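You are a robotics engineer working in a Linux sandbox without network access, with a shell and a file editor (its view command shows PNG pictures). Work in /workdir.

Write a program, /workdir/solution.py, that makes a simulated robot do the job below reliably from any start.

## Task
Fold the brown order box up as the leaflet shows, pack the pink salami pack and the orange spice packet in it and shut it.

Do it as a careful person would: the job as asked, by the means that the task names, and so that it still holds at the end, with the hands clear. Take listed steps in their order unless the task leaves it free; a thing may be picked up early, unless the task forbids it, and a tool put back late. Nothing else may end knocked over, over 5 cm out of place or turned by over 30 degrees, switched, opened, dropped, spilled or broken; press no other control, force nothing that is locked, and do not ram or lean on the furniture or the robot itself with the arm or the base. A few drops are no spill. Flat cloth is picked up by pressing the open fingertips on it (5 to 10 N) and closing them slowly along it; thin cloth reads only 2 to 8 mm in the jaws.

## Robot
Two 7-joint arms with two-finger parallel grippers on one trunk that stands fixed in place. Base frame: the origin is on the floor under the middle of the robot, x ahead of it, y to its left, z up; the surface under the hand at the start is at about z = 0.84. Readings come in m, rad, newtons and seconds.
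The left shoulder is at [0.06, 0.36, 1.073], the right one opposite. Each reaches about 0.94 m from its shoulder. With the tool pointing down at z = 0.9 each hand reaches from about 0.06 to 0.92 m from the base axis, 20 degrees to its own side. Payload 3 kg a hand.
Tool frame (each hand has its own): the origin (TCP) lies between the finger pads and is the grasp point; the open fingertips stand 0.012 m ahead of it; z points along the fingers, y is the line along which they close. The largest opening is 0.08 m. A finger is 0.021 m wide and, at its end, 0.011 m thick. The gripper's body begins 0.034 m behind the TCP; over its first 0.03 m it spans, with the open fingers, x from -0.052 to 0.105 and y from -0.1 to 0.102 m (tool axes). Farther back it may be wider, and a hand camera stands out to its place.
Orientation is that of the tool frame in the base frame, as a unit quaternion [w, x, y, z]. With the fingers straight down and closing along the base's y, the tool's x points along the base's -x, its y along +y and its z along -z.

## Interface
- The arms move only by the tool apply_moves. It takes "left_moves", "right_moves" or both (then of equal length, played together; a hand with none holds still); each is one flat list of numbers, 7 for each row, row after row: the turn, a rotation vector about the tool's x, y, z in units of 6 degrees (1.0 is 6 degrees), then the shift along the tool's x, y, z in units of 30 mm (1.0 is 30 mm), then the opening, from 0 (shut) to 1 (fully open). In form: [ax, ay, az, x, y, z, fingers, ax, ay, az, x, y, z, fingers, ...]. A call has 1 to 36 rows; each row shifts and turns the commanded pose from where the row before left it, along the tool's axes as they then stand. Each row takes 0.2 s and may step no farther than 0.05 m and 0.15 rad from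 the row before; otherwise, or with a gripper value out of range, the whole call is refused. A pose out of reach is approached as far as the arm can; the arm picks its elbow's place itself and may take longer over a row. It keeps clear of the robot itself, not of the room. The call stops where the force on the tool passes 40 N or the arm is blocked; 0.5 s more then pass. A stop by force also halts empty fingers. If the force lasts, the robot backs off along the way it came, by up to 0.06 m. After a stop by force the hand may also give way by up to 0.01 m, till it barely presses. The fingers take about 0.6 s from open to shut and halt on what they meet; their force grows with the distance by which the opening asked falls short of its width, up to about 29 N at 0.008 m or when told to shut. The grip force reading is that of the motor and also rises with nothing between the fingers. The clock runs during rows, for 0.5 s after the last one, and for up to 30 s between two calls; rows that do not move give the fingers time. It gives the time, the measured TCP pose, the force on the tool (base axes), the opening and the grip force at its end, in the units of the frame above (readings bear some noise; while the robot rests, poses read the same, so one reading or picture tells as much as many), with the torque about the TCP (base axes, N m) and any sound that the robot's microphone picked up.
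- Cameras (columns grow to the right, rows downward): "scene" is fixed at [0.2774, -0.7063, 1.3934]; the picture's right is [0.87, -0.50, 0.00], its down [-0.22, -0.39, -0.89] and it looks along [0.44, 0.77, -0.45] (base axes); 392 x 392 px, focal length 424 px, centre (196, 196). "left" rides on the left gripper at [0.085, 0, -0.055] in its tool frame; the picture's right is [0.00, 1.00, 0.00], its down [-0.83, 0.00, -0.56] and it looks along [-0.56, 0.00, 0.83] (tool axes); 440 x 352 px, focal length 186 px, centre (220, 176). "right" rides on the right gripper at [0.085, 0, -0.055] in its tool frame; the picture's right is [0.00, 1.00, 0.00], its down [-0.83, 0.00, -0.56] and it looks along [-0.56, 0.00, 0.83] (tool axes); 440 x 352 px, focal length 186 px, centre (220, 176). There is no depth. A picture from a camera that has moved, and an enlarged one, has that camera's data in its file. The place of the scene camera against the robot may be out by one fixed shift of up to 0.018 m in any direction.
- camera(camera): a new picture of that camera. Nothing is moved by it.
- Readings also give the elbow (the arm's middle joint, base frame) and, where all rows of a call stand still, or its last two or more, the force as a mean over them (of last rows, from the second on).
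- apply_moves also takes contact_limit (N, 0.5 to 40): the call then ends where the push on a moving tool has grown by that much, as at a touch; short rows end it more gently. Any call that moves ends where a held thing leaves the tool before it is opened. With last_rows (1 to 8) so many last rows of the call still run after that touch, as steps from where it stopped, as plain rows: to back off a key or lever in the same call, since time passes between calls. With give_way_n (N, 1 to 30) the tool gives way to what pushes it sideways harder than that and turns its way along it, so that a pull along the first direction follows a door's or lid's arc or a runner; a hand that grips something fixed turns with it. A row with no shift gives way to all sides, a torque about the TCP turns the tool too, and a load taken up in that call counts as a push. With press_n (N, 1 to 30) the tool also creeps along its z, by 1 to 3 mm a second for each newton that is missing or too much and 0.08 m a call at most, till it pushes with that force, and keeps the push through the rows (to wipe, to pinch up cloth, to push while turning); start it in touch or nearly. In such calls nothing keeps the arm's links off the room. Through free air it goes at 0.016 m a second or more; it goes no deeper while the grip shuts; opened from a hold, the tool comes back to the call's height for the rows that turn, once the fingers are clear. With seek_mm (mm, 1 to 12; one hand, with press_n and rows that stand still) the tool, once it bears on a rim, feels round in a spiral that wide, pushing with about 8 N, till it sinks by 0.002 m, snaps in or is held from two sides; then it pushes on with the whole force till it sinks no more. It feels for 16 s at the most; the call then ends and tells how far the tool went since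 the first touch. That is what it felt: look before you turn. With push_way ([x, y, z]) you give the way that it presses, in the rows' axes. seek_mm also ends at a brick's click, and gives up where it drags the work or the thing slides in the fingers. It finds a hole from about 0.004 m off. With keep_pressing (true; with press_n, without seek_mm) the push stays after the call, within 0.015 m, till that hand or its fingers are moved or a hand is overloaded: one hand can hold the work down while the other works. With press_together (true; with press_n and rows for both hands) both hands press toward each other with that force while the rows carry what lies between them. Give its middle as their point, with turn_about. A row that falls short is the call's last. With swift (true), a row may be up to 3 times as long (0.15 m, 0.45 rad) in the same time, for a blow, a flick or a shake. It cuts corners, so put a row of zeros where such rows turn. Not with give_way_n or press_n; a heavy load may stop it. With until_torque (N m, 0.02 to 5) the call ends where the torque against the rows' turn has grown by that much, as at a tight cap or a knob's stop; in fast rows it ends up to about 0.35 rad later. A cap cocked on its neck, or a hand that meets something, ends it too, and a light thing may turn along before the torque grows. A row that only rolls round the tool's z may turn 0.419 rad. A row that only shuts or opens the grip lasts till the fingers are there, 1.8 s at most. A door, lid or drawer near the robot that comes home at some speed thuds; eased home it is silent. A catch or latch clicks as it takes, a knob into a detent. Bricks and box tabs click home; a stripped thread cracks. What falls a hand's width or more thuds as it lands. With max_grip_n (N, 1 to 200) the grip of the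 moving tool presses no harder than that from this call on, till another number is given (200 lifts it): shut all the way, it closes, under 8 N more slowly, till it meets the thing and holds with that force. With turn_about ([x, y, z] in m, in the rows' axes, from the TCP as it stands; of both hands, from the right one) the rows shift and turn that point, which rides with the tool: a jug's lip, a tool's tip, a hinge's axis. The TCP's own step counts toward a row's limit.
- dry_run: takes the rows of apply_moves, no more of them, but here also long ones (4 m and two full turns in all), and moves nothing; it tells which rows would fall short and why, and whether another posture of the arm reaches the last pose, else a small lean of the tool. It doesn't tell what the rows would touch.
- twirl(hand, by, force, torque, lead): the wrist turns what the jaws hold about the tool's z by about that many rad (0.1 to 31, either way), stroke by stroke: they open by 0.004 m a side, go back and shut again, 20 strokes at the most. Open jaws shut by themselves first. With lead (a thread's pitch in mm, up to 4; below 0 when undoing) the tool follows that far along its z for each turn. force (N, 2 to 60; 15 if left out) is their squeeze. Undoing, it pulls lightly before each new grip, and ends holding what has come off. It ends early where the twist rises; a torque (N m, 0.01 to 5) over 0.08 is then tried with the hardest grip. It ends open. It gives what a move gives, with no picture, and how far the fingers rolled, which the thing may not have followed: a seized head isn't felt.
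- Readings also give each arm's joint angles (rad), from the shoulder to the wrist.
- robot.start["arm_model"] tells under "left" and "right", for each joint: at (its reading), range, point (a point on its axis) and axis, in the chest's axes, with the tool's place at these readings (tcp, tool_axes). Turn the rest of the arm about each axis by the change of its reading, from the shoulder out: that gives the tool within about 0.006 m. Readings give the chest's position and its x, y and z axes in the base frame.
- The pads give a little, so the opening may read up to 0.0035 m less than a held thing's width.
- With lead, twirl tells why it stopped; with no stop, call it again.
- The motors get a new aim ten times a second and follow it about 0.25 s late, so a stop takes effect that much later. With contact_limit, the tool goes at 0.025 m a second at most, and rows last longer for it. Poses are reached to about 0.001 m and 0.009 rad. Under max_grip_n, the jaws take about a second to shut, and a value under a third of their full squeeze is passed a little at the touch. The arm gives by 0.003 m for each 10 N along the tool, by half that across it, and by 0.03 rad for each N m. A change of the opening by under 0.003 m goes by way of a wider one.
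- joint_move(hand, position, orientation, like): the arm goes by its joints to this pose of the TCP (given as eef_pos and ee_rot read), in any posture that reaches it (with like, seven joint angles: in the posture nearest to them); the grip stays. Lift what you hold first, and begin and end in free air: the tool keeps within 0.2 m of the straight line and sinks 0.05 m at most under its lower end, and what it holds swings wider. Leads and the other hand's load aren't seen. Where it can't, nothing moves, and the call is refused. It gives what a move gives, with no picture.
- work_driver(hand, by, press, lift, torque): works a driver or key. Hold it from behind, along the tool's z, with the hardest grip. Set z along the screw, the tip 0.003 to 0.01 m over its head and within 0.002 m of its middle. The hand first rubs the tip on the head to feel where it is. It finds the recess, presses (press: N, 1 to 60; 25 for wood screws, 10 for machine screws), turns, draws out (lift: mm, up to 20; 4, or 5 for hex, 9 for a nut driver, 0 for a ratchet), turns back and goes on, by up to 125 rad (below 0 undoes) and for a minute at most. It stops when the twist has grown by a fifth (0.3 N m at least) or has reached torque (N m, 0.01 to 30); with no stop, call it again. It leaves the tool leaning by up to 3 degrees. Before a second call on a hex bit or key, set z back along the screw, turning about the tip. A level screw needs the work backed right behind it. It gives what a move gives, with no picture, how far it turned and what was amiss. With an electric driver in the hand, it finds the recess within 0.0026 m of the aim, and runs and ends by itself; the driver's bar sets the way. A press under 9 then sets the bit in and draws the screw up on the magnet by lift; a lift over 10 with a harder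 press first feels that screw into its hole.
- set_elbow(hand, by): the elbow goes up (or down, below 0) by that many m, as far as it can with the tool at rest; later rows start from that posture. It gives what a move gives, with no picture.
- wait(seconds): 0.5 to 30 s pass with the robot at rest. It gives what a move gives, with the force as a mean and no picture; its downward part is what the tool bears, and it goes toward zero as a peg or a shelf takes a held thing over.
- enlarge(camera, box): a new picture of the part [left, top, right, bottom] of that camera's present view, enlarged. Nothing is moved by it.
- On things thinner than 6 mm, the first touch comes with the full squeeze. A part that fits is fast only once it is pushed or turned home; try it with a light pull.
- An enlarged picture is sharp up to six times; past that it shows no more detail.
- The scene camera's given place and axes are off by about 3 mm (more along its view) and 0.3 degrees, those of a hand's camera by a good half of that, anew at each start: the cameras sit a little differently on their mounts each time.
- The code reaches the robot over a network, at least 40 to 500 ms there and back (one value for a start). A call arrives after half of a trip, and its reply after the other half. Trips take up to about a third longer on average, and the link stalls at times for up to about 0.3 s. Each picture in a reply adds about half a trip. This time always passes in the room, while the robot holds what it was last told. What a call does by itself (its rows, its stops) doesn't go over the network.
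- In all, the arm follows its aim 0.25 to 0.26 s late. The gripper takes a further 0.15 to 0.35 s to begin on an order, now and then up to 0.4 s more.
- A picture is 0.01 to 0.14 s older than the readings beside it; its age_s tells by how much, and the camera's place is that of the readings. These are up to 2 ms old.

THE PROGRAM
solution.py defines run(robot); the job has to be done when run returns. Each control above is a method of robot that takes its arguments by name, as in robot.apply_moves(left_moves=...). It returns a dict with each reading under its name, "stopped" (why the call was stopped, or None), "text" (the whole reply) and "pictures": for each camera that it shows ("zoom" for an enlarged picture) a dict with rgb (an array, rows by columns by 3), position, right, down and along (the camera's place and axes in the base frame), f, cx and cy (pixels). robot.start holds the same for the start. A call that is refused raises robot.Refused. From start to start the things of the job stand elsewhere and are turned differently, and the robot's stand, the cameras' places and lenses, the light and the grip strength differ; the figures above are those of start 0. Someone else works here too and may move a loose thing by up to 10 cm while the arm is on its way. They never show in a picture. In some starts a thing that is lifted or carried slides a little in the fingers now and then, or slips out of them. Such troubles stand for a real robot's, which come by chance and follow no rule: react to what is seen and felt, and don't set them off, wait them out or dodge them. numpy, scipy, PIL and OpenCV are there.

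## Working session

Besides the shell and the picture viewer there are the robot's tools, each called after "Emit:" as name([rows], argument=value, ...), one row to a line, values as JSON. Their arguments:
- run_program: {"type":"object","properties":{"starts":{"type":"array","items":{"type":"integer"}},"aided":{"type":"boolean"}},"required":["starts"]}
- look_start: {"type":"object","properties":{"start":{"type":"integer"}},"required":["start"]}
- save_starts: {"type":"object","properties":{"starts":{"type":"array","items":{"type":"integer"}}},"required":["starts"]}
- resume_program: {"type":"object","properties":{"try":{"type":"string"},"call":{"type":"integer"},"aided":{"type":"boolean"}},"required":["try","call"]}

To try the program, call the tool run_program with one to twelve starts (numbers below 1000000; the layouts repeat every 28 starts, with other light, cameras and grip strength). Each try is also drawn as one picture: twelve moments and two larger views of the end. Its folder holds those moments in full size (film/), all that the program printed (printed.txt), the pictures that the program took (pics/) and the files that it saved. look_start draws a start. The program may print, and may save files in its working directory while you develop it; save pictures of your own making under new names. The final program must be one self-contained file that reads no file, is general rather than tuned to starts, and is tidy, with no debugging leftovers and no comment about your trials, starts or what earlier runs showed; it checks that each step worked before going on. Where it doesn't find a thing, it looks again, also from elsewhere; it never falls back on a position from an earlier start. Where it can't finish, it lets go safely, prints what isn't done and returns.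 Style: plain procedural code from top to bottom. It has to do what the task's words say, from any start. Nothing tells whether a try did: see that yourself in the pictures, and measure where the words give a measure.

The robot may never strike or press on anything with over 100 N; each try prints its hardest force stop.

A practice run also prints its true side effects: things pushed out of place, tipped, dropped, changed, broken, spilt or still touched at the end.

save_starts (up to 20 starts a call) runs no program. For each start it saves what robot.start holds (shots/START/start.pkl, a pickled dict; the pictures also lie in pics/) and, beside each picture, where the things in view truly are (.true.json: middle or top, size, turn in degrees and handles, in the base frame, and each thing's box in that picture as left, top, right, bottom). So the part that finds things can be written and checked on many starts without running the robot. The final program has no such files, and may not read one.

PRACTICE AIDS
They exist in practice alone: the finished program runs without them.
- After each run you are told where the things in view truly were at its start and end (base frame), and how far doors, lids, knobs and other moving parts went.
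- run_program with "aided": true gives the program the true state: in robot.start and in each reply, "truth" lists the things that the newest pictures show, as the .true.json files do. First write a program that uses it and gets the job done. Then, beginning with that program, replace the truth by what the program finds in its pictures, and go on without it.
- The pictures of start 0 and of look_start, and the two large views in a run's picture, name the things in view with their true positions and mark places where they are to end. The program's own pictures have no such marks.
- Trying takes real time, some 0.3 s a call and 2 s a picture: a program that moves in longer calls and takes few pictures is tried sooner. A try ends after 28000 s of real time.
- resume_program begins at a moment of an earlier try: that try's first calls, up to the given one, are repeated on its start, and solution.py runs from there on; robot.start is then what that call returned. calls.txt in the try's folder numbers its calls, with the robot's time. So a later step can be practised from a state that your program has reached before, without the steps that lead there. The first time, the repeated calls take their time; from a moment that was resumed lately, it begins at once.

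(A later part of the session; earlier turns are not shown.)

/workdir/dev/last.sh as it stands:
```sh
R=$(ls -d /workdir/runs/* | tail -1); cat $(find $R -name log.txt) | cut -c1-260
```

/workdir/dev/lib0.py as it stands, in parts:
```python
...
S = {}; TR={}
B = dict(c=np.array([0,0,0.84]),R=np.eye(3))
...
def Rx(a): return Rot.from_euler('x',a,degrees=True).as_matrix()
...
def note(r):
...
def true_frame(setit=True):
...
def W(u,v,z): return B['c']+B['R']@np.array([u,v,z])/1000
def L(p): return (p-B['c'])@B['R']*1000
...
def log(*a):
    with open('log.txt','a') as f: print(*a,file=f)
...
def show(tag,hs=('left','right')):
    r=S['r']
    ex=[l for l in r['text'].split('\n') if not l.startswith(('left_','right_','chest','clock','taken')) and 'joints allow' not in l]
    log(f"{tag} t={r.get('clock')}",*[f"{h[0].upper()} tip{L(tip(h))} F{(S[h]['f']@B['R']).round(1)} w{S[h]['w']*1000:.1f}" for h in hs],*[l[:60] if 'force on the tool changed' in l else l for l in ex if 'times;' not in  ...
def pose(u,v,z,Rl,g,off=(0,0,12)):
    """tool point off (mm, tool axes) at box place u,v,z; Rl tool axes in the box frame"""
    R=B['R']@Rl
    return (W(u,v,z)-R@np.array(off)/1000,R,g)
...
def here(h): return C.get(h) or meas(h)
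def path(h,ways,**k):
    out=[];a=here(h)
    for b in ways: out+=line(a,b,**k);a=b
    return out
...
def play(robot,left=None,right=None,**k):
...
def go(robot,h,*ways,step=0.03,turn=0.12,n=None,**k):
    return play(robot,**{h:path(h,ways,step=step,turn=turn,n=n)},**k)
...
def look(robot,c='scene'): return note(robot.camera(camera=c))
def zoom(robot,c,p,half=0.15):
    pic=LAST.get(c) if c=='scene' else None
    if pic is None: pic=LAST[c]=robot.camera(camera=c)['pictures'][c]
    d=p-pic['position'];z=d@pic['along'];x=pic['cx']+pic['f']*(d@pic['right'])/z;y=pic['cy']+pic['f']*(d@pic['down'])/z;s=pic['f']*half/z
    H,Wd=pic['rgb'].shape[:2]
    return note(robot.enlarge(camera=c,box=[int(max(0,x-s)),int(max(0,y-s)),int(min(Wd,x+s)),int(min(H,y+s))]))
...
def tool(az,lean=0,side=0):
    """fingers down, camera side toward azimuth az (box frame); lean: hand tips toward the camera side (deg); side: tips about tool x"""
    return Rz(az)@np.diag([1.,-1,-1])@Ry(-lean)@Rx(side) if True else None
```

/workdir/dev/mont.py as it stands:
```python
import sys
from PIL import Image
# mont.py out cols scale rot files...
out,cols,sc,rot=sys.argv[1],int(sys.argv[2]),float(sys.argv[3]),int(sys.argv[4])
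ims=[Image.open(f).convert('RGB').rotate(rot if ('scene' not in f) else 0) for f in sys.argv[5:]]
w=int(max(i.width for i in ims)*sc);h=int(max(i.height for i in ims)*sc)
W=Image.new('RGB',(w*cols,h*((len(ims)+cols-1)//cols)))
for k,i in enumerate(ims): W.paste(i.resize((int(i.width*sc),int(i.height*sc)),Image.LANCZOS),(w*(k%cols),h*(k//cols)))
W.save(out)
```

Emit:
run_program(starts=[20], aided=true)

```text
start 20: the program ran to its end; ended at 31 s after 18 calls; force stops 0; side effects: order right inner is still touched; picture: runs/007_start20/film.png
truly, at the start (base frame, m): brown order box middle [0.639, 0.192, 0.841], turned -93.0 degrees; pink salami pack middle [0.704, -0.237, 0.853], turned 81.0 degrees; brown order box inside top [0.643, 0.192, 0.843], turned -93.0 degrees; orange spice packet middle [0.625, -0.213, 0.852], turned 72.0 degrees; small steel tray middle [0.665, -0.228, 0.846], turned 77.0 degrees; brown order box front wall middle [0.562, 0.196, 0.841], turned to 0.0 degrees (shut 90.0, open 0.0); order box leaflet middle [0.877, -0.215, 0.973], turned -90.0 degrees; brown order box left front ear middle [0.569, 0.301, 0.841], turned to -0.0 degrees (shut 90.0, open 0.0); brown order box right front ear middle [0.558, 0.091, 0.841], turned to -0.0 degrees (shut 90.0, open 0.0); brown order box left outer wall middle [0.645, 0.311, 0.841], turned to -0.0 degrees (shut 90.0, open 0.0); brown order box left wall top middle [0.647, 0.345, 0.841], turned to -0.0 degrees (shut 90.0, open 0.0); brown order box right outer wall middle [0.632, 0.073, 0.841], turned to -0.0 degrees (shut 90.0, open 0.0); brown order box left inner wall middle [0.649, 0.378, 0.841], turned to -0.0 degrees (shut 90.0, open 0.0); brown order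 box back wall middle [0.716, 0.188, 0.841], turned to -0.0 degrees (shut 90.0, open 0.0); brown order box left back ear middle [0.72, 0.293, 0.841], turned to 0.0 degrees (shut 90.0, open 0.0); brown order box right wall top middle [0.631, 0.039, 0.841], turned to -0.0 degrees (shut 90.0, open 0.0)
truly, at the end (base frame, m): brown order box middle [0.653, 0.193, 0.842], turned -97.0 degrees; pink salami pack middle [0.704, -0.237, 0.853], turned 81.0 degrees; brown order box inside top [0.657, 0.192, 0.843], turned -97.0 degrees; orange spice packet middle [0.625, -0.213, 0.852], turned 72.0 degrees; brown order box right wall top middle [0.636, 0.041, 0.841], turned to -0.9 degrees (shut 90.0, open 0.0); brown order box right inner wall middle [0.632, 0.008, 0.841], turned to 1.0 degrees (shut 90.0, open 0.0); brown order box right outer wall middle [0.64, 0.074, 0.842], turned to -0.0 degrees (shut 90.0, open 0.0); brown order box left front ear middle [0.591, 0.306, 0.842], turned to -0.0 degrees (shut 90.0, open 0.0); brown order box front wall middle [0.577, 0.201, 0.842], turned to 0.6 degrees (shut 90.0, open 0.0); brown order box right back ear middle [0.716, 0.08, 0.842], turned to -0.0 degrees (shut 90.0, open 0.0); brown order box right front ear middle [0.566, 0.097, 0.842], turned to 0.0 degrees (shut 90.0, open 0.0); brown order box left outer wall middle [0.667, 0.311, 0.842], turned to 0.2 degrees (shut 90.0, open 0.0); brown order box left wall top middle [0.671, 0.345, 0.842], turned to -0.1 degrees (shut 90.0, open 0.0); brown order box right lid wing middle [0.793, 0.077, 0.842], turned to 0.2 degrees (shut 90.0, open 0.0); brown order box left inner wall middle [0.675, 0.377, 0.842], turned to -0.1 degrees (shut 90.0, open 0.0); brown order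 box back wall middle [0.73, 0.184, 0.842], turned to -0.0 degrees (shut 90.0, open 0.0)
truly, parts that move: brown order box front wall turns from 90 (shut) to 0 (open) degrees: 0 at the start, 0 to 0.7 on the way, 0.6 at the end; brown order box left front ear turns from 90 (shut) to 0 (open) degrees: -0 at the start, -0 to -0 on the way, -0 at the end; brown order box right front ear turns from 90 (shut) to 0 (open) degrees: -0 at the start, -0 to -0 on the way, 0 at the end; brown order box left outer wall turns from 90 (shut) to 0 (open) degrees: -0 at the start, -0 to 0.2 on the way, 0.2 at the end; brown order box left wall top turns from 90 (shut) to 0 (open) degrees: -0 at the start, -0.1 to -0 on the way, -0.1 at the end; brown order box right outer wall turns from 90 (shut) to 0 (open) degrees: -0 at the start, -0 to 2.5 on the way, -0 at the end; brown order box left inner wall turns from 90 (shut) to 0 (open) degrees: -0 at the start, -0.1 to -0 on the way, -0.1 at the end; brown order box back wall turns from 90 (shut) to 0 (open) degrees: -0 at the start, -0 to -0 on the way, -0 at the end
```

```bash
cd /workdir; sh dev/last.sh
```

```text
above t=4.2 L tip[ -60.9 -121.6   19.8] F[ 0.6 -0.1  0.7] w0.1 R tip[165.4   1.4  14.9] F[-0.1 -0.7 -0.4] w72.0 |  | box [0.2 0.2 1. ] yaw -93.0 tilt 0
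touch R t=6.0 L tip[ -61.  -121.6   19.7] F[-0.5 -0.4 -0.7] w0.1 R tip[165.9   1.2   4.5] F[0.8 0.2 0.4] w72.0 stopped in row 6 (right hand): the force on the tool changed |  | box [0.2 0.2 2. ] yaw -93.0 tilt 0
press R t=7.6 L tip[ -60.9 -122.1   20.1] F[-0.  -0.1 -0. ] w0.1 R tip[165.    2.1   3.8] F[ 4.8 -4.9 18.3] w72.3 |  | box [-0.9  1.2  2. ] yaw -93.0 tilt 0
set t=9.1 L tip[ -60.6 -122.8    1.9] F[-0.4  0.6  0. ] w0.1 R tip[165.    2.1   3.8] F[ 6.6 -5.5 23.5] w72.3 |  | box [-0.9  1.2  2. ] yaw -93.0 tilt 0
edge t=11.9 L tip[ -60.7 -115.2    1.2] F[ 0.1 -0.3 -0.1] w0.1 R tip[164.8   2.6   3.8] F[ 5.8 -5.7 23.1] w72.3 | RIW=1 | box [-0.9  2.2  2. ] yaw -93.0 tilt 0
edge t=14.0 L tip[ -61.1 -113.8    0.6] F[-0.8 -2.4  0.3] w0.1 R tip[164.6   2.7   3.9] F[ 5.2 -4.4 23.1] w72.3 | RIW=1 RWT=-1 | box [-1.   3.2  2. ] yaw -94.0 tilt 0
edge t=16.4 L tip[ -61.  -111.7    1. ] F[-0.4 -1.7 -0.1] w0.1 R tip[164.3   3.2   3.9] F[ 6.2 -4.5 24.8] w72.3 | RIW=1 RWT=-1 | box [-1.1  5.2  2. ] yaw -94.0 tilt 0
edge t=18.6 L tip[ -60.7 -109.7    0.1] F[-1.  -3.   0.6] w0.1 R tip[164.    3.9   4. ] F[ 4.  -2.5 23.9] w72.4 | RIW=1 RWT=-1 | box [-1.1  6.1  2. ] yaw -94.0 tilt 0
arc10 t=20.7 L tip[ -60.5 -108.8   10.8] F[ 0.4 -2.8 -0.2] w0.1 R tip[163.9   4.1   4. ] F[ 2.8 -2.  24. ] w72.4 | RIW=1 ROW=1 RWT=1 | box [-1.2  7.1  9. ] yaw -95.0 tilt 3
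arc20 t=22.8 L tip[ -60.8 -106.7   20.6] F[-0.2 -3.9 -0.2] w0.1 R tip[163.5   4.4   4. ] F[ 2.4 -0.8 23.2] w72.3 | RIW=2 ROW=2 RWT=2 | box [-1.3  9.1 15. ] yaw -95.0 tilt 6
arc30 t=24.9 L tip[ -61.3 -102.4   29.7] F[-1.4 -4.8 -0.3] w0.1 R tip[162.9   5.    3.9] F[ 0.5  0.2 24.3] w72.3 | FW=1 RIW=3 ROW=2 RWT=3 | box [-0.4 12.2 21. ] yaw -96.0 tilt 9
arc40 t=27.0 L tip[-60.5 -94.6  36.5] F[-0.1  0.1 -0.2] w0.1 R tip[162.6   5.3   4. ] F[ 0.   2.1 23.7] w72.0 | RIW=1 RWT=-1 | box [-1.6 15.1  2. ] yaw -97.0 tilt 0
arc50 t=29.1 L tip[-61.  -87.6  39.2] F[ 0.  -0.1 -0. ] w0.1 R tip[162.6   5.3   4. ] F[-0.1  2.4 23.5] w72.0 | RIW=1 RWT=-1 | box [-1.6 15.1  2. ] yaw -97.0 tilt 0
arc60 t=31.2 L tip[-61.1 -79.   40.1] F[-0.1  0.1  0.2] w0.1 R tip[162.6   5.2   4. ] F[-0.3  2.1 24. ] w72.0 | RIW=1 RWT=-1 | box [-1.5 14.1  2. ] yaw -97.0 tilt 0
```

```bash
cd /workdir; cat > dev/e.py <<'E'
def run(robot):
    note(robot.start); true_frame()
    T=tool(180,lean=15); H=tool(0,lean=16)
    play(robot,left=path('left',[pose(-70,-123,60,T,0),pose(-70,-123,20,T,0)]),right=path('right',[pose(70,0,60,H,0.6),pose(70,0,15,H,0.6)])); show('above')
    go(robot,'right',pose(70,0,-5,H,0.6),contact_limit=3,step=0.004); show('touch R')
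    go(robot,'right',here('right'),n=4,press_n=15,keep_pressing=True); show('press R')
    Z=3.5
    go(robot,'left',pose(-70,-123,Z,T,0),step=0.005); show('set')
    for v in (-116,-114,-112):
        go(robot,'left',pose(-70,v,Z,T,0),step=0.002); go(robot,'left',here('left'),n=3); show('edge')
    e=[0,-112]; r0=60
    def arc(a): return pose(-70,e[1]+r0*(1-np.cos(np.radians(a))),Z+r0*np.sin(np.radians(a))*(1 if a<30 else 1-0.25*(a-30)/30),T,0)
    for a0 in range(0,60,10):
        play(robot,left=[arc(a0+a) for a in (2.5,5,7.5,10,10,10,10)]); show('arc%d'%(a0+10))
    if TR['front wall']['now']<10: return
    for v in (-75,-58,-45,-30,-18,-5):
        go(robot,'left',pose(-70,v,38,T,0),step=0.006); go(robot,'left',here('left'),n=6); show('fold %d'%v,['left'])
        go(robot,'left',pose(-70,-115,38,T,0),step=0.01); show('  back',[])
        note(robot.wait(seconds=2)); show('  +2s',[])
    note(robot.wait(seconds=15)); show('  +15s',['left'])
E
cat dev/lib0.py dev/e.py > solution.py
```

```text
(no output)
```

Emit:
run_program(starts=[20], aided=true)

```text
start 20: the program ran to its end; ended at 29 s after 16 calls; force stops 0; side effects: order is still touched; picture: runs/008_start20/film.png
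truly, at the start (base frame, m): brown order box middle [0.639, 0.192, 0.841], turned -93.0 degrees; pink salami pack middle [0.704, -0.237, 0.853], turned 81.0 degrees; brown order box inside top [0.643, 0.192, 0.843], turned -93.0 degrees; orange spice packet middle [0.625, -0.213, 0.852], turned 72.0 degrees; small steel tray middle [0.665, -0.228, 0.846], turned 77.0 degrees; brown order box front wall middle [0.562, 0.196, 0.841], turned to 0.0 degrees (shut 90.0, open 0.0); order box leaflet middle [0.877, -0.215, 0.973], turned -90.0 degrees; brown order box left front ear middle [0.569, 0.301, 0.841], turned to -0.0 degrees (shut 90.0, open 0.0); brown order box right front ear middle [0.558, 0.091, 0.841], turned to -0.0 degrees (shut 90.0, open 0.0); brown order box left outer wall middle [0.645, 0.311, 0.841], turned to -0.0 degrees (shut 90.0, open 0.0); brown order box left wall top middle [0.647, 0.345, 0.841], turned to -0.0 degrees (shut 90.0, open 0.0); brown order box right outer wall middle [0.632, 0.073, 0.841], turned to -0.0 degrees (shut 90.0, open 0.0); brown order box left inner wall middle [0.649, 0.378, 0.841], turned to -0.0 degrees (shut 90.0, open 0.0); brown order box back wall middle [0.716, 0.188, 0.841], turned to -0.0 degrees (shut 90.0, open 0.0); brown order box left back ear middle [0.72, 0.293, 0.841], turned to 0.0 degrees (shut 90.0, open 0.0); brown order box right wall top middle [0.631, 0.039, 0.841], turned to -0.0 degrees (shut 90.0, open 0.0)
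truly, at the end (base frame, m): brown order box middle [0.642, 0.194, 0.841], turned -94.0 degrees; pink salami pack middle [0.704, -0.237, 0.853], turned 81.0 degrees; brown order box inside top [0.646, 0.194, 0.843], turned -94.0 degrees; orange spice packet middle [0.625, -0.213, 0.852], turned 72.0 degrees; brown order box right outer wall middle [0.634, 0.076, 0.842], turned to 0.7 degrees (shut 90.0, open 0.0); brown order box left front ear middle [0.574, 0.304, 0.842], turned to -0.0 degrees (shut 90.0, open 0.0); brown order box right wall top middle [0.632, 0.042, 0.842], turned to 0.0 degrees (shut 90.0, open 0.0); brown order box right back ear middle [0.71, 0.084, 0.842], turned to 1.4 degrees (shut 90.0, open 0.0); brown order box right front ear middle [0.56, 0.095, 0.842], turned to 1.1 degrees (shut 90.0, open 0.0); brown order box front wall middle [0.565, 0.2, 0.842], turned to 0.6 degrees (shut 90.0, open 0.0); brown order box back wall middle [0.719, 0.189, 0.842], turned to -0.0 degrees (shut 90.0, open 0.0); brown order box left outer wall middle [0.65, 0.313, 0.842], turned to 0.1 degrees (shut 90.0, open 0.0); brown order box right inner wall middle [0.629, 0.009, 0.843], turned to 0.0 degrees (shut 90.0, open 0.0); brown order box left wall top middle [0.652, 0.347, 0.842], turned to -0.0 degrees (shut 90.0, open 0.0); brown order box right lid wing middle [0.787, 0.085, 0.842], turned to 1.3 degrees (shut 90.0, open 0.0); brown order box left inner wall middle [0.654, 0.38, 0.842], turned to -0.0 degrees (shut 90.0, open 0.0)
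truly, parts that move: brown order box front wall turns from 90 (shut) to 0 (open) degrees: 0 at the start, 0 to 4.9 on the way, 0.6 at the end; brown order box left front ear turns from 90 (shut) to 0 (open) degrees: -0 at the start, -0 to -0 on the way, -0 at the end; brown order box right front ear turns from 90 (shut) to 0 (open) degrees: -0 at the start, -0 to 1.1 on the way, 1.1 at the end; brown order box left outer wall turns from 90 (shut) to 0 (open) degrees: -0 at the start, -0 to 0.1 on the way, 0.1 at the end; brown order box left wall top turns from 90 (shut) to 0 (open) degrees: -0 at the start, -0 to -0 on the way, -0 at the end; brown order box right outer wall turns from 90 (shut) to 0 (open) degrees: -0 at the start, -0 to 2 on the way, 0.7 at the end; brown order box left inner wall turns from 90 (shut) to 0 (open) degrees: -0 at the start, -0 to -0 on the way, -0 at the end; brown order box back wall turns from 90 (shut) to 0 (open) degrees: -0 at the start, -0 to -0 on the way, -0 at the end
```

```bash
cd /workdir; sh dev/last.sh
```

```text
above t=4.3 L tip[ -71.  -123.9   20.8] F[ 0.6 -0.1  0.8] w0.1 R tip[70.7  0.4 15.2] F[-0.4 -0.9 -0.3] w48.0 |  | box [0.2 0.2 1. ] yaw -93.0 tilt 0
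touch R t=6.0 L tip[ -70.9 -123.9   20.8] F[-0.5 -0.4 -0.7] w0.1 R tip[70.7  0.6  6. ] F[-0.   0.4  0.3] w48.0 stopped in row 5 (right hand): the force on the tool changed |  | box [0.2 0.2 2. ] yaw -93.0 tilt 0
press R t=7.5 L tip[ -70.8 -124.    21. ] F[0.1 0.1 0.1] w0.1 R tip[68.8  1.5  5.5] F[ 4.1 -2.9 12.4] w48.0 |  | box [-1.9  1.1  1. ] yaw -93.0 tilt 0
set t=8.9 L tip[ -70.6 -124.7    5.3] F[ 0.   0.  -0.3] w0.1 R tip[68.7  1.5  5.5] F[ 5.6 -2.9 15.8] w48.0 |  | box [-1.9  1.1  1. ] yaw -93.0 tilt 0
edge t=11.8 L tip[ -70.9 -117.1    4.6] F[ 0.1 -0.3 -0.1] w0.1 R tip[68.6  1.6  5.5] F[ 4.3 -2.4 13.8] w48.0 |  | box [-1.9  1.1  1. ] yaw -93.0 tilt 0
edge t=14.0 L tip[ -71.5 -115.3    4.7] F[-1.6 -1.9 -0.3] w0.1 R tip[68.5  1.9  5.5] F[ 3.8 -1.5 14. ] w48.0 |  | box [-1.9  2.1  1. ] yaw -93.0 tilt 0
edge t=16.3 L tip[ -71.5 -114.5    4.4] F[-3.3 -4.1  1.8] w0.1 R tip[68.4  2.2  5.5] F[ 3.1 -0.9 13.5] w48.0 |  | box [-1.9  2.1  1. ] yaw -94.0 tilt 0
arc10 t=18.4 L tip[ -70.6 -112.7   15.1] F[-1.1 -1.6 -1.3] w0.1 R tip[68.1  2.7  5.6] F[ 4.  -0.3 15.1] w48.0 | FW=5 RBE=2 RFE=1 RLW=1 ROW=2 | box [-2.   3.1  4. ] yaw -94.0 tilt 2
arc20 t=20.5 L tip[ -70.1 -109.    24.8] F[-0.1  0.3  0.1] w0.1 R tip[68.   2.6  5.5] F[ 3.2 -0.  14.9] w48.0 | RBE=1 RFE=1 RLW=1 ROW=1 | box [-2.   3.1  1. ] yaw -94.0 tilt 0
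arc30 t=22.6 L tip[ -70.  -105.5   34.2] F[-0.2 -0.1  0. ] w0.1 R tip[67.9  2.6  5.5] F[ 2.9  0.3 15. ] w48.0 | RBE=1 RFE=1 RLW=1 ROW=1 | box [-2.   3.1  1. ] yaw -94.0 tilt 0
arc40 t=24.7 L tip[-70.8 -99.4  39.5] F[-0.1 -0.1  0. ] w0.1 R tip[67.9  2.6  5.5] F[ 1.4  1.4 14.4] w48.0 | RBE=1 RFE=1 RLW=1 ROW=1 | box [-2.   3.1  1. ] yaw -94.0 tilt 0
arc50 t=26.8 L tip[-70.5 -91.8  42.8] F[-0.  -0.2 -0.1] w0.1 R tip[67.8  2.6  5.5] F[ 1.3  1.4 14.7] w48.0 | RBE=1 RFE=1 RLW=1 ROW=1 | box [-2.   3.1  1. ] yaw -94.0 tilt 0
arc60 t=28.9 L tip[-70.4 -82.6  43.5] F[-0.3  0.2 -0.1] w0.1 R tip[67.8  2.6  5.5] F[ 1.4  1.4 14.5] w48.0 | RBE=1 RFE=1 RLW=1 ROW=1 | box [-2.   3.1  1. ] yaw -94.0 tilt 0
```

```bash
cd /workdir; cat > dev/e.py <<'E'
def run(robot):
    note(robot.start); true_frame()
    # tool(180): x=-u, y=+v ; finger A on +y
    U=-35
    def T(th): return Rx(-th)@tool(180)
    def P(th,w,z,g,vA=-20): return pose(U,vA,z,T(th),g,off=(0,w/2+11,12))
    go(robot,'left',P(-1,80,40,1),P(-1,80,10,1)); show('above',['left'])
    go(robot,'left',P(-0.5,80,-2,1),step=0.003); go(robot,'left',here('left'),n=3); show('press',['left']); print(S['r']['left_wrist_torque'])
    go(robot,'left',(*here('left')[:2],0),n=8,max_grip_n=8); show('nip',['left']); print(S['left']['gf'])
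    look(robot,'left')
    w=S['left']['w']*1000
    for th0 in range(0,30,5):
        play(robot,left=[P(th0+k,w,-2,0,vA=-20-(80-w)/2) for k in (1.5,3,5,5,5,5)]); show('tilt%d'%(th0+5),['left']); log('    ',S['left']['gf'],np.array(S['r']['left_wrist_torque'])*1000@B['R'])
        w=S['left']['w']*1000
    look(robot,'left'); zoom(robot,'scene',W(-35,-60,20),0.1)
    go(robot,'left',(*here('left')[:2],1),n=6); show('open',['left'])
    note(robot.wait(seconds=3)); show('  +3s',['left'])
    look(robot,'left')
E
cat dev/lib0.py dev/e.py > solution.py
```

```text
(no output)
```

Emit:
run_program(starts=[20], aided=true)

```text
start 20: the program ran to its end; ended at 32 s after 17 calls; force stops 1, the hardest at 40 N; side effects: order is still touched; picture: runs/009_start20/film.png
truly, at the start (base frame, m): brown order box middle [0.639, 0.192, 0.841], turned -93.0 degrees; pink salami pack middle [0.704, -0.237, 0.853], turned 81.0 degrees; brown order box inside top [0.643, 0.192, 0.843], turned -93.0 degrees; orange spice packet middle [0.625, -0.213, 0.852], turned 72.0 degrees; small steel tray middle [0.665, -0.228, 0.846], turned 77.0 degrees; brown order box front wall middle [0.562, 0.196, 0.841], turned to 0.0 degrees (shut 90.0, open 0.0); order box leaflet middle [0.877, -0.215, 0.973], turned -90.0 degrees; brown order box left front ear middle [0.569, 0.301, 0.841], turned to -0.0 degrees (shut 90.0, open 0.0); brown order box right front ear middle [0.558, 0.091, 0.841], turned to -0.0 degrees (shut 90.0, open 0.0); brown order box left outer wall middle [0.645, 0.311, 0.841], turned to -0.0 degrees (shut 90.0, open 0.0); brown order box left wall top middle [0.647, 0.345, 0.841], turned to -0.0 degrees (shut 90.0, open 0.0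); brown order box right outer wall middle [0.632, 0.073, 0.841], turned to -0.0 degrees (shut 90.0, open 0.0); brown order box left inner wall middle [0.649, 0.378, 0.841], turned to -0.0 degrees (shut 90.0, open 0.0); brown order box back wall middle [0.716, 0.188, 0.841], turned to -0.0 degrees (shut 90.0, open 0.0); brown order box left back ear middle [0.72, 0.293, 0.841], turned to 0.0 degrees (shut 90.0, open 0.0); brown order box right wall top middle [0.631, 0.039, 0.841], turned to -0.0 degrees (shut 90.0, open 0.0)
truly, at the end (base frame, m): brown order box middle [0.643, 0.189, 0.841], turned -95.0 degrees; pink salami pack middle [0.704, -0.237, 0.853], turned 81.0 degrees; brown order box inside top [0.647, 0.188, 0.843], turned -95.0 degrees; orange spice packet middle [0.625, -0.213, 0.852], turned 72.0 degrees; brown order box front wall middle [0.566, 0.195, 0.842], turned to 1.2 degrees (shut 90.0, open 0.0); brown order box left front ear middle [0.577, 0.3, 0.842], turned to 0.0 degrees (shut 90.0, open 0.0); brown order box left outer wall middle [0.653, 0.307, 0.842], turned to 0.4 degrees (shut 90.0, open 0.0); brown order box left wall top middle [0.656, 0.341, 0.842], turned to -0.0 degrees (shut 90.0, open 0.0); brown order box right front ear middle [0.558, 0.09, 0.842], turned to 0.7 degrees (shut 90.0, open 0.0); brown order box back wall middle [0.72, 0.182, 0.842], turned to 0.0 degrees (shut 90.0, open 0.0); brown order box left back ear middle [0.727, 0.287, 0.842], turned to 0.7 degrees (shut 90.0, open 0.0); brown order box left inner wall middle [0.659, 0.374, 0.842], turned to -0.0 degrees (shut 90.0, open 0.0); brown order box right outer wall middle [0.632, 0.07, 0.842], turned to 0.2 degrees (shut 90.0, open 0.0); brown order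 box right back ear middle [0.709, 0.077, 0.842], turned to 0.8 degrees (shut 90.0, open 0.0); brown order box right wall top middle [0.629, 0.036, 0.842], turned to -0.1 degrees (shut 90.0, open 0.0); brown order box lid middle [0.795, 0.175, 0.842], turned to -0.0 degrees (shut 90.0, open 0.0)
truly, parts that move: brown order box front wall turns from 90 (shut) to 0 (open) degrees: 0 at the start, 0 to 1.3 on the way, 1.2 at the end; brown order box left front ear turns from 90 (shut) to 0 (open) degrees: -0 at the start, -0 to -0 on the way, 0 at the end; brown order box right front ear turns from 90 (shut) to 0 (open) degrees: -0 at the start, -0 to 0.7 on the way, 0.7 at the end; brown order box left outer wall turns from 90 (shut) to 0 (open) degrees: -0 at the start, -0 to 0.5 on the way, 0.4 at the end; brown order box left wall top turns from 90 (shut) to 0 (open) degrees: -0 at the start, -0 to -0 on the way, -0 at the end; brown order box right outer wall turns from 90 (shut) to 0 (open) degrees: -0 at the start, -0 to 0.4 on the way, 0.2 at the end; brown order box left inner wall turns from 90 (shut) to 0 (open) degrees: -0 at the start, -0 to -0 on the way, -0 at the end; brown order box back wall turns from 90 (shut) to 0 (open) degrees: -0 at the start, -0 to -0 on the way, 0 at the end
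[-0.01, -0.26, 0.04]
5.7
```

```bash
cd /workdir; sh dev/last.sh; P=$(ls -d runs/* | tail -1)/pics; python3 dev/mont.py tmp/a.png 4 1 0 $(ls $P/*left.png | tail -3) $P/*zoom.png
```

```text
above t=3.9 L tip[-35.7 -70.8  10.4] F[ 0.7 -0.2  0.9] w79.9 |  | box [0.2 0.2 1. ] yaw -93.0 tilt 0
press t=6.6 L tip[-35.6 -70.4   1.8] F[-2.1 -1.9  7.2] w80.0 |  | box [0.2 0.2 1. ] yaw -93.0 tilt 0
nip t=13.7 L tip[-35.1 -70.8   1.8] F[-0.2 -2.4  7.5] w72.4 |  | box [0.2 0.2 1. ] yaw -93.0 tilt 0
tilt5 t=16.0 L tip[-35.  -68.8   5.6] F[-0.2  0.7  5.5] w61.8 |  | box [ 1.2 -0.7  1. ] yaw -93.0 tilt 0
     0.3 [190.8 -10.  -10. ]
tilt10 t=17.9 L tip[-35.1 -69.4   7.5] F[-0.   1.7  5.1] w33.1 |  | box [  0.8 -10.8   2. ] yaw -93.0 tilt 0
     0.0 [182.9 -50.5  40. ]
tilt15 t=19.8 L tip[-35.2 -69.8   6. ] F[-0.3  0.8  3.7] w0.0 |  | box [  1.2 -19.8   1. ] yaw -92.0 tilt 0
     0.0 [  1.6 -30.   10. ]
tilt20 t=21.7 L tip[-34.8 -69.2   5.8] F[ 0.6 -0.1  7.7] w0.0 |  | box [  1.2 -19.8   1. ] yaw -92.0 tilt 0
     0.1 [48.9 22.6 10. ]
tilt25 t=23.6 L tip[-34.9 -68.8   6.7] F[ 0.3 -0.3  7.8] w0.0 |  | box [  1.2 -19.8   1. ] yaw -92.0 tilt 0
     0.0 [ 51.  -17.4  10. ]
tilt30 t=25.5 L tip[-34.9 -68.3   8.3] F[ 0.1 -2.1  9.3] w0.0 |  | box [  1.2 -18.8   2. ] yaw -92.0 tilt 0
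     0.0 [872.5 -24.4 -40. ]
open t=28.4 L tip[-33.4 -64.3  22.8] F[-0.3 -4.  10.5] w69.0 stops so far: 1, the hardest at 40 N stopped in row 1 (left hand): the force on the tool passed its limit at 40 N (the readings are from after the stop); the commanded pose is now the measured one | 
  +3s t=32.0 L tip[-33.6 -65.5  21. ] F[0.1 1.  7.1] w59.8 stops so far: 1, the hardest at 40 N | FW=1 RBE=1 RFE=1 | box [3.  4.4 1. ] yaw -95.0 tilt 0
```

View /workdir/tmp/a.png

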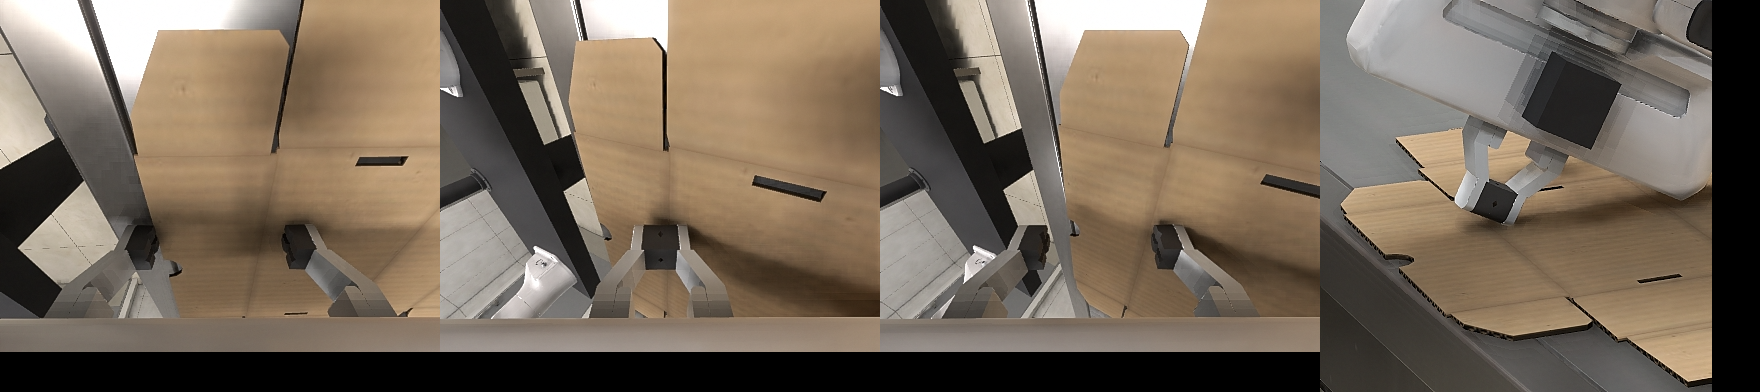

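```bash
cd /workdir
cat > dev/e.py <<'E'
def run(robot):
    note(robot.start); true_frame()
    T=tool(90,lean=-30); H=tool(0,lean=16); U=-68
    def P(v,z): return pose(U,v,z,T,0,off=(9,0,12))
    play(robot,left=path('left',[P(-125,80),P(-125,30)]),right=path('right',[pose(65,0,80,H,0.6),pose(65,0,15,H,0.6)])); show('above')
    go(robot,'right',pose(65,0,-5,H,0.6),contact_limit=3,step=0.004); show('touch R')
    go(robot,'right',here('right'),n=4,press_n=25,keep_pressing=True); show('press R')
    go(robot,'left',P(-122,-8),step=0.005,contact_limit=4); show('set')
    go(robot,'left',P(-103,-8),step=0.005,contact_limit=4); show('under')
    def arc(a): return P(-46.4-52*np.cos(np.radians(a)),52*np.sin(np.radians(a)))
    for a in (0,4,8,12,16,20,30,40,50,60):
        go(robot,'left',arc(a),step=0.004); go(robot,'left',here('left'),n=8); show('arc%d'%a,['left'])
        if a in (12,20,30,50):
            go(robot,'left',arc(a/4-4),step=0.006); note(robot.wait(seconds=1)); show('  back',['left'])
    if TR['front wall']['now']<10: return
    for v in (-58,-45,-30,-18,-5):
        go(robot,'left',P(v,42),step=0.006); go(robot,'left',here('left'),n=8); show('fold %d'%v,['left'])
        go(robot,'left',P(-100,42),step=0.01); show('  back',[])
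        note(robot.wait(seconds=2)); show('  +2s',[])
    note(robot.wait(seconds=15)); show('  +15s',['left'])
E
cat dev/lib0.py dev/e.py > solution.py
```

```text
(no output)
```

Emit:
run_program(starts=[14], aided=true)

```text
start 14: the program ran to its end; ended at 48 s after 33 calls; force stops 0; side effects: order is still touched; picture: runs/010_start14/film.png
truly, at the start (base frame, m): brown order box middle [0.607, 0.181, 0.841], turned -86.0 degrees; pink salami pack middle [0.621, -0.201, 0.853], turned -22.0 degrees; brown order box inside top [0.611, 0.181, 0.843], turned -86.0 degrees; orange spice packet middle [0.662, -0.13, 0.852], turned -31.0 degrees; small steel tray middle [0.639, -0.165, 0.846], turned -26.0 degrees; brown order box right inner wall middle [0.619, -0.004, 0.841], turned to -0.0 degrees (shut 90.0, open 0.0); brown order box right wall top middle [0.617, 0.028, 0.841], turned to -0.0 degrees (shut 90.0, open 0.0); brown order box right front ear middle [0.539, 0.071, 0.841], turned to -0.0 degrees (shut 90.0, open 0.0); brown order box left front ear middle [0.525, 0.281, 0.841], turned to -0.0 degrees (shut 90.0, open 0.0); brown order box right outer wall middle [0.615, 0.062, 0.841], turned to -0.0 degrees (shut 90.0, open 0.0); brown order box left outer wall middle [0.599, 0.3, 0.841], turned to -0.0 degrees (shut 90.0, open 0.0); brown order box front wall middle [0.531, 0.176, 0.841], turned to 0.0 degrees (shut 90.0, open 0.0); brown order box left wall top middle [0.597, 0.334, 0.841], turned to -0.0 degrees (shut 90.0, open 0.0); brown order box left inner wall middle [0.595, 0.366, 0.841], turned to -0.0 degrees (shut 90.0, open 0.0); brown order box right back ear middle [0.689, 0.081, 0.841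], turned to 0.0 degrees (shut 90.0, open 0.0); brown order box left back ear middle [0.676, 0.291, 0.841], turned to 0.0 degrees (shut 90.0, open 0.0)
truly, at the end (base frame, m): brown order box middle [0.609, 0.185, 0.841], turned -86.0 degrees; pink salami pack middle [0.621, -0.201, 0.853], turned -22.0 degrees; brown order box inside top [0.613, 0.185, 0.843], turned -86.0 degrees; orange spice packet middle [0.662, -0.13, 0.852], turned -31.0 degrees; brown order box right outer wall middle [0.617, 0.066, 0.842], turned to 0.1 degrees (shut 90.0, open 0.0); brown order box right back ear middle [0.691, 0.085, 0.842], turned to 0.0 degrees (shut 90.0, open 0.0); brown order box right front ear middle [0.541, 0.075, 0.842], turned to 0.1 degrees (shut 90.0, open 0.0); brown order box right wall top middle [0.619, 0.032, 0.842], turned to -0.0 degrees (shut 90.0, open 0.0); brown order box front wall middle [0.533, 0.18, 0.842], turned to 0.0 degrees (shut 90.0, open 0.0); brown order box back wall middle [0.686, 0.19, 0.842], turned to 0.0 degrees (shut 90.0, open 0.0); brown order box right inner wall middle [0.622, -0.001, 0.842], turned to -0.0 degrees (shut 90.0, open 0.0); brown order box right lid wing middle [0.767, 0.096, 0.842], turned to -0.0 degrees (shut 90.0, open 0.0); brown order box left front ear middle [0.527, 0.284, 0.842], turned to -0.0 degrees (shut 90.0, open 0.0); brown order box lid middle [0.761, 0.195, 0.842], turned to -0.1 degrees (shut 90.0, open 0.0); brown order box left outer wall middle [0.601, 0.303, 0.842], turned to 0.2 degrees (shut 90.0, open 0.0); brown order box left back ear middle [0.678, 0.294, 0.842], turned to 0.0 degrees (shut 90.0, open 0.0)
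truly, parts that move: brown order box right inner wall turns from 90 (shut) to 0 (open) degrees: -0 at the start, -0 to -0 on the way, -0 at the end; brown order box right wall top turns from 90 (shut) to 0 (open) degrees: -0 at the start, -0 to -0 on the way, -0 at the end; brown order box right front ear turns from 90 (shut) to 0 (open) degrees: -0 at the start, -0 to 0.1 on the way, 0.1 at the end; brown order box left front ear turns from 90 (shut) to 0 (open) degrees: -0 at the start, -0 to -0 on the way, -0 at the end; brown order box right outer wall turns from 90 (shut) to 0 (open) degrees: -0 at the start, -0 to 0.1 on the way, 0.1 at the end; brown order box left outer wall turns from 90 (shut) to 0 (open) degrees: -0 at the start, -0 to 0.2 on the way, 0.2 at the end; brown order box front wall turns from 90 (shut) to 0 (open) degrees: 0 at the start, 0 to 0 on the way, 0 at the end; brown order box left wall top turns from 90 (shut) to 0 (open) degrees: -0 at the start, -0 to -0 on the way, -0 at the end
```

```bash
cd /workdir; sh dev/last.sh | sed 's/ | box.*tilt/ tilt/'
```

```text
above t=4.6 L tip[ -82.2 -127.7  135.8] F[ 0.7  0.4 -0.4] w0.0 R tip[65.4 -0.3 15.1] F[-0.2 -0.8  1. ] w47.9 left hand out of reach, approached as far as the arm can: row 20 (row 20: the arm would meet the other arm; short by 0.007 m and 0.087 rad) |  | box [ 
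touch R t=6.1 L tip[ -82.4 -127.7  136. ] F[ 0.1 -0.1 -1.2] w0.0 R tip[64.5  0.4  6. ] F[-0.5 -0.2  0.7] w47.9 stopped in row 5 (right hand): the force on the tool changed |  tilt 0
press R t=7.5 L tip[ -82.4 -128.7  136.2] F[-0.1  0.1  0.1] w0.0 R tip[63.3  1.1  5.3] F[ 5.9 -3.6 17. ] w47.9 |  tilt 0
set t=8.4 L tip[ -82.5 -128.3  135.3] F[-0.2 -0.1  0.4] w0.0 R tip[62.7  1.6  5.5] F[ 6.8 -4.7 24.4] w47.9 left hand out of reach, approached as far as the arm can: row 1 (row 1: the arm would meet the other arm; short by 0.004 m and 0.017 rad) |  | box [-1.8 
under t=9.2 L tip[ -82.5 -128.3  135.3] F[ 0.2  0.2 -0.3] w0.0 R tip[62.5  1.6  5.5] F[ 6.8 -4.1 24.1] w47.9 left hand out of reach, approached as far as the arm can: row 1 (row 1: the arm would meet the other arm; short by 0.005 m and 0.035 rad) |  | box [-1.
arc0 t=12.1 L tip[ -82.5 -128.3  135.3] F[-0.  -0.1  0.1] w0.0 |  tilt 0
arc4 t=15.1 L tip[ -82.5 -128.3  135.3] F[0.  0.1 0. ] w0.0 |  tilt 0
arc8 t=18.0 L tip[ -82.5 -128.3  135.2] F[-0.2 -0.  -0.1] w0.0 |  tilt 0
arc12 t=21.0 L tip[ -82.5 -128.3  135.2] F[-0.1 -0.   0.1] w0.0 |  tilt 0
  back t=23.3 L tip[ -82.5 -128.3  135.2] F[-0.4 -0.2 -0.1] w0.0 |  tilt 0
arc16 t=26.2 L tip[ -82.5 -128.3  135.2] F[0.  0.1 0.1] w0.0 |  tilt 0
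arc20 t=29.1 L tip[ -82.5 -128.3  135.2] F[-0.  -0.1 -0. ] w0.0 |  tilt 0
  back t=31.5 L tip[ -82.5 -128.3  135.2] F[ 0.  -0.1 -0.1] w0.0 |  tilt 0
arc30 t=34.4 L tip[ -82.5 -128.3  135.2] F[-0.1 -0.2 -0. ] w0.0 |  tilt 0
  back t=36.7 L tip[ -82.5 -128.3  135.2] F[-0.2 -0.3 -0. ] w0.0 |  tilt 0
arc40 t=39.6 L tip[ -82.5 -128.3  135.2] F[ 0.1  0.  -0.1] w0.0 |  tilt 0
arc50 t=42.6 L tip[ -82.5 -128.3  135.2] F[-0.2  0.1 -0. ] w0.0 |  tilt 0
  back t=44.9 L tip[ -82.5 -128.3  135.2] F[0.2 0.1 0.1] w0.0 |  tilt 0
arc60 t=47.9 L tip[ -82.5 -128.3  135.2] F[-0.  -0.1 -0.1] w0.0 |  tilt 0
```

```bash
cd /workdir; cat > dev/e.py <<'E'
def run(robot):
    note(robot.start); true_frame()
    U=-40
    def P(a,r,g,dz=0):
        c,s=np.cos(np.radians(a)),np.sin(np.radians(a))
        return pose(U,-46.4-r*c,1.5+r*s+dz,Rx(90-a)@tool(180),g,off=(0,0,0))
    go(robot,'left',P(90,150,0.4)); show('a',['left'])
    go(robot,'left',*[P(a,110,0.4) for a in (60,30,0)]); show('b',['left']); log(S['left']['q'])
    go(robot,'left',P(0,52,0.4),step=0.01,contact_limit=5); show('in',['left'])
    go(robot,'left',P(0,52,0),n=6); show('pinch',['left'])
    look(robot,'left')
    def fold(a0,a1):
        play(robot,left=[P(a,52,0,-1.5) for a in np.linspace(a0,a1,int(abs(a1-a0)/4)+2)[1:]]); note(robot.wait(seconds=1))
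        t=np.array(S['r']['left_wrist_torque'])@B['R']; f=S['left']['f']@B['R']; r=(L(S['left']['p'])-[U,-46.4,1.5])/1000
        show('fold%d M=%.3f'%(a1,(t+np.cross(r,f))[0]),['left'])
    a0=0
    for a in (5,10,20,30,45,60): fold(a0,a); a0=a
    for a in (60,90,105,120):
        fold(a0,a)
        go(robot,'left',P(a,52,0.8),n=4); show('  open',[])
        go(robot,'left',P(a-20,52,0.8),n=6); show('  open',[])
        note(robot.wait(seconds=3)); show('  +3s',[])
        a0=TR['front wall']['now']
        go(robot,'left',P(max(a0,50),52,0.8),n=8);go(robot,'left',P(max(a0,50),52,0),n=6); a0=max(a0,50)
    go(robot,'left',P(a0,52,0.8),n=4)
    note(robot.wait(seconds=20)); show('  +20s',[])
E
cat dev/lib0.py dev/e.py > solution.py
```

```text
(no output)
```

Emit:
run_program(starts=[14], aided=true)

```text
start 14: the program ran to its end; ended at 117 s after 47 calls; force stops 0; side effects: none; picture: runs/011_start14/film.png
truly, at the start (base frame, m): brown order box middle [0.607, 0.181, 0.841], turned -86.0 degrees; pink salami pack middle [0.621, -0.201, 0.853], turned -22.0 degrees; brown order box inside top [0.611, 0.181, 0.843], turned -86.0 degrees; orange spice packet middle [0.662, -0.13, 0.852], turned -31.0 degrees; small steel tray middle [0.639, -0.165, 0.846], turned -26.0 degrees; brown order box right inner wall middle [0.619, -0.004, 0.841], turned to -0.0 degrees (shut 90.0, open 0.0); brown order box right wall top middle [0.617, 0.028, 0.841], turned to -0.0 degrees (shut 90.0, open 0.0); brown order box right front ear middle [0.539, 0.071, 0.841], turned to -0.0 degrees (shut 90.0, open 0.0); brown order box left front ear middle [0.525, 0.281, 0.841], turned to -0.0 degrees (shut 90.0, open 0.0); brown order box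 right outer wall middle [0.615, 0.062, 0.841], turned to -0.0 degrees (shut 90.0, open 0.0); brown order box left outer wall middle [0.599, 0.3, 0.841], turned to -0.0 degrees (shut 90.0, open 0.0); brown order box front wall middle [0.531, 0.176, 0.841], turned to 0.0 degrees (shut 90.0, open 0.0); brown order box left wall top middle [0.597, 0.334, 0.841], turned to -0.0 degrees (shut 90.0, open 0.0); brown order box left inner wall middle [0.595, 0.366, 0.841], turned to -0.0 degrees (shut 90.0, open 0.0); brown order box right back ear middle [0.689, 0.081, 0.841], turned to 0.0 degrees (shut 90.0, open 0.0); brown order box left back ear middle [0.676, 0.291, 0.841], turned to 0.0 degrees (shut 90.0, open 0.0)
truly, at the end (base frame, m): brown order box middle [0.636, 0.183, 0.842], turned -87.0 degrees; pink salami pack middle [0.621, -0.201, 0.853], turned -22.0 degrees; brown order box inside top [0.64, 0.184, 0.843], turned -87.0 degrees; orange spice packet middle [0.662, -0.13, 0.852], turned -31.0 degrees; brown order box front wall middle [0.562, 0.179, 0.853], turned to 21.6 degrees (shut 90.0, open 0.0); brown order box left front ear middle [0.557, 0.284, 0.853], turned to 0.1 degrees (shut 90.0, open 0.0); brown order box left outer wall middle [0.629, 0.302, 0.842], turned to 0.0 degrees (shut 90.0, open 0.0); brown order box right front ear middle [0.569, 0.074, 0.853], turned to 0.1 degrees (shut 90.0, open 0.0); brown order box left wall top middle [0.627, 0.336, 0.842], turned to 0.0 degrees (shut 90.0, open 0.0); brown order box left inner wall middle [0.626, 0.369, 0.842], turned to 0.0 degrees (shut 90.0, open 0.0); brown order box back wall middle [0.713, 0.188, 0.841], turned to 0.2 degrees (shut 90.0, open 0.0); brown order box right outer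 wall middle [0.643, 0.065, 0.842], turned to 0.0 degrees (shut 90.0, open 0.0); brown order box left back ear middle [0.706, 0.293, 0.842], turned to 0.0 degrees (shut 90.0, open 0.0); brown order box right wall top middle [0.645, 0.031, 0.842], turned to -0.0 degrees (shut 90.0, open 0.0); brown order box right back ear middle [0.718, 0.083, 0.842], turned to 0.2 degrees (shut 90.0, open 0.0); brown order box right inner wall middle [0.647, -0.002, 0.842], turned to 0.0 degrees (shut 90.0, open 0.0)
truly, parts that move: brown order box right inner wall turns from 90 (shut) to 0 (open) degrees: -0 at the start, -0 to -0 on the way, 0 at the end; brown order box right wall top turns from 90 (shut) to 0 (open) degrees: -0 at the start, -0 to -0 on the way, -0 at the end; brown order box right front ear turns from 90 (shut) to 0 (open) degrees: -0 at the start, -0 to 0.2 on the way, 0.1 at the end; brown order box left front ear turns from 90 (shut) to 0 (open) degrees: -0 at the start, -0 to 0.1 on the way, 0.1 at the end; brown order box right outer wall turns from 90 (shut) to 0 (open) degrees: -0 at the start, -0 to 0.1 on the way, 0 at the end; brown order box left outer wall turns from 90 (shut) to 0 (open) degrees: -0 at the start, -0 to 0.1 on the way, 0 at the end; brown order box front wall turns from 90 (shut) to 0 (open) degrees: 0 at the start, -0.5 to 44.8 on the way, 21.6 at the end; brown order box left wall top turns from 90 (shut) to 0 (open) degrees: -0 at the start, -0 to -0 on the way, 0 at the end
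```

```bash
cd /workdir; sh dev/last.sh
```

```text
a t=3.2 L tip[-39.8 -46.3 139.9] F[ 0.9  0.2 -0.3] w32.1 |  | box [ 0.1 -0.1  1. ] yaw -86.0 tilt 0
b t=7.1 L tip[ -40.5 -144.5    1. ] F[-0.5 -0.5  0.7] w32.1 |  | box [ 0.1 -0.1  1. ] yaw -86.0 tilt 0
[0.232, 0.501, 0.415, 2.827, -2.466, 1.81, 1.517]
in t=9.9 L tip[-38.9 -98.2   0.6] F[ 0.5 -0.9  0.8] w32.1 stopped in row 6 (left hand): the force on the tool changed  |  | box [ 0.1 -0.1  1. ] yaw -86.0 tilt 0
pinch t=11.7 L tip[-39.7 -98.    1.7] F[  0.7 -25.7   3.4] w1.9 |  | box [ 1.1 -0.1  2. ] yaw -87.0 tilt 0
fold5 M=0.299 t=14.2 L tip[-39.9 -97.9   2. ] F[  1.6 -23.4  -3. ] w2.4 | FW=1 | box [ 1.1 -0.1  2. ] yaw -87.0 tilt 0
fold10 M=0.496 t=16.8 L tip[-40.3 -97.1   4.6] F[  1.3 -21.9  -5.2] w2.8 | FW=4 | box [1.1 0.9 1. ] yaw -87.0 tilt 0
fold20 M=0.500 t=19.5 L tip[-41.  -93.2  11.8] F[ -0.3 -19.3  -5.2] w2.7 | FW=11 | box [0.3 3.9 2. ] yaw -87.0 tilt 0
fold30 M=0.260 t=22.2 L tip[-41.6 -80.9  21.8] F[0.  0.5 2.2] w2.7 | BW=2 FW=19 | box [-1. 14.  3.] yaw -86.0 tilt 2
fold45 M=0.262 t=25.1 L tip[-41.2 -75.2  30.2] F[-0.2 -1.   2.3] w3.0 | FW=32 | box [-0.8 16.   2. ] yaw -87.0 tilt 1
fold60 M=0.230 t=28.1 L tip[-41.2 -66.4  37.9] F[-0.  -1.2  3.4] w3.4 | FW=45 | box [-0.7 18.   1. ] yaw -86.0 tilt 0
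fold60 M=0.195 t=30.4 L tip[-41.2 -66.3  38. ] F[ 0.2 -0.9  3.5] w3.4 | FW=45 | box [-0.7 18.   1. ] yaw -86.0 tilt 0
  open t=32.6 | FW=22 | box [ 0.1 29.   2. ] yaw -87.0 tilt 0
  open t=34.4 | FW=22 | box [ 0.1 29.   2. ] yaw -87.0 tilt 0
  +3s t=37.9 | FW=22 | box [ 0.1 29.   2. ] yaw -87.0 tilt 0
fold90 M=0.022 t=47.2 L tip[-40.9 -46.6  41. ] F[ 0.2 -0.2 -0. ] w0.2 | FW=22 | box [ 0.1 29.   2. ] yaw -87.0 tilt 0
  open t=49.3 | FW=22 | box [ 0.1 29.   2. ] yaw -87.0 tilt 0
  open t=51.1 | FW=22 | box [ 0.1 29.   2. ] yaw -87.0 tilt 0
  +3s t=54.6 | FW=22 | box [ 0.1 29.   2. ] yaw -87.0 tilt 0
fold105 M=-0.022 t=64.3 L tip[-41.2 -36.4  39.9] F[0.1 0.1 0.1] w0.0 | FW=22 | box [ 0.1 29.   2. ] yaw -87.0 tilt 0
  open t=66.3 | FW=22 | box [ 0.1 29.   2. ] yaw -87.0 tilt 0
  open t=68.0 | FW=22 | box [ 0.1 29.   2. ] yaw -87.0 tilt 0
  +3s t=71.6 | FW=22 | box [ 0.1 29.   2. ] yaw -87.0 tilt 0
fold120 M=-0.025 t=82.0 L tip[-41.3 -27.4  37. ] F[ 0.2  0.2 -0.1] w0.0 | FW=22 | box [ 0.1 29.   2. ] yaw -87.0 tilt 0
  open t=84.0 | FW=22 | box [ 0.1 29.   2. ] yaw -87.0 tilt 0
  open t=85.8 | FW=22 | box [ 0.1 29.   2. ] yaw -87.0 tilt 0
  +3s t=89.3 | FW=22 | box [ 0.1 29.   2. ] yaw -87.0 tilt 0
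  +20s t=117.0 | FW=22 | box [ 0.1 29.   2. ] yaw -87.0 tilt 0
```

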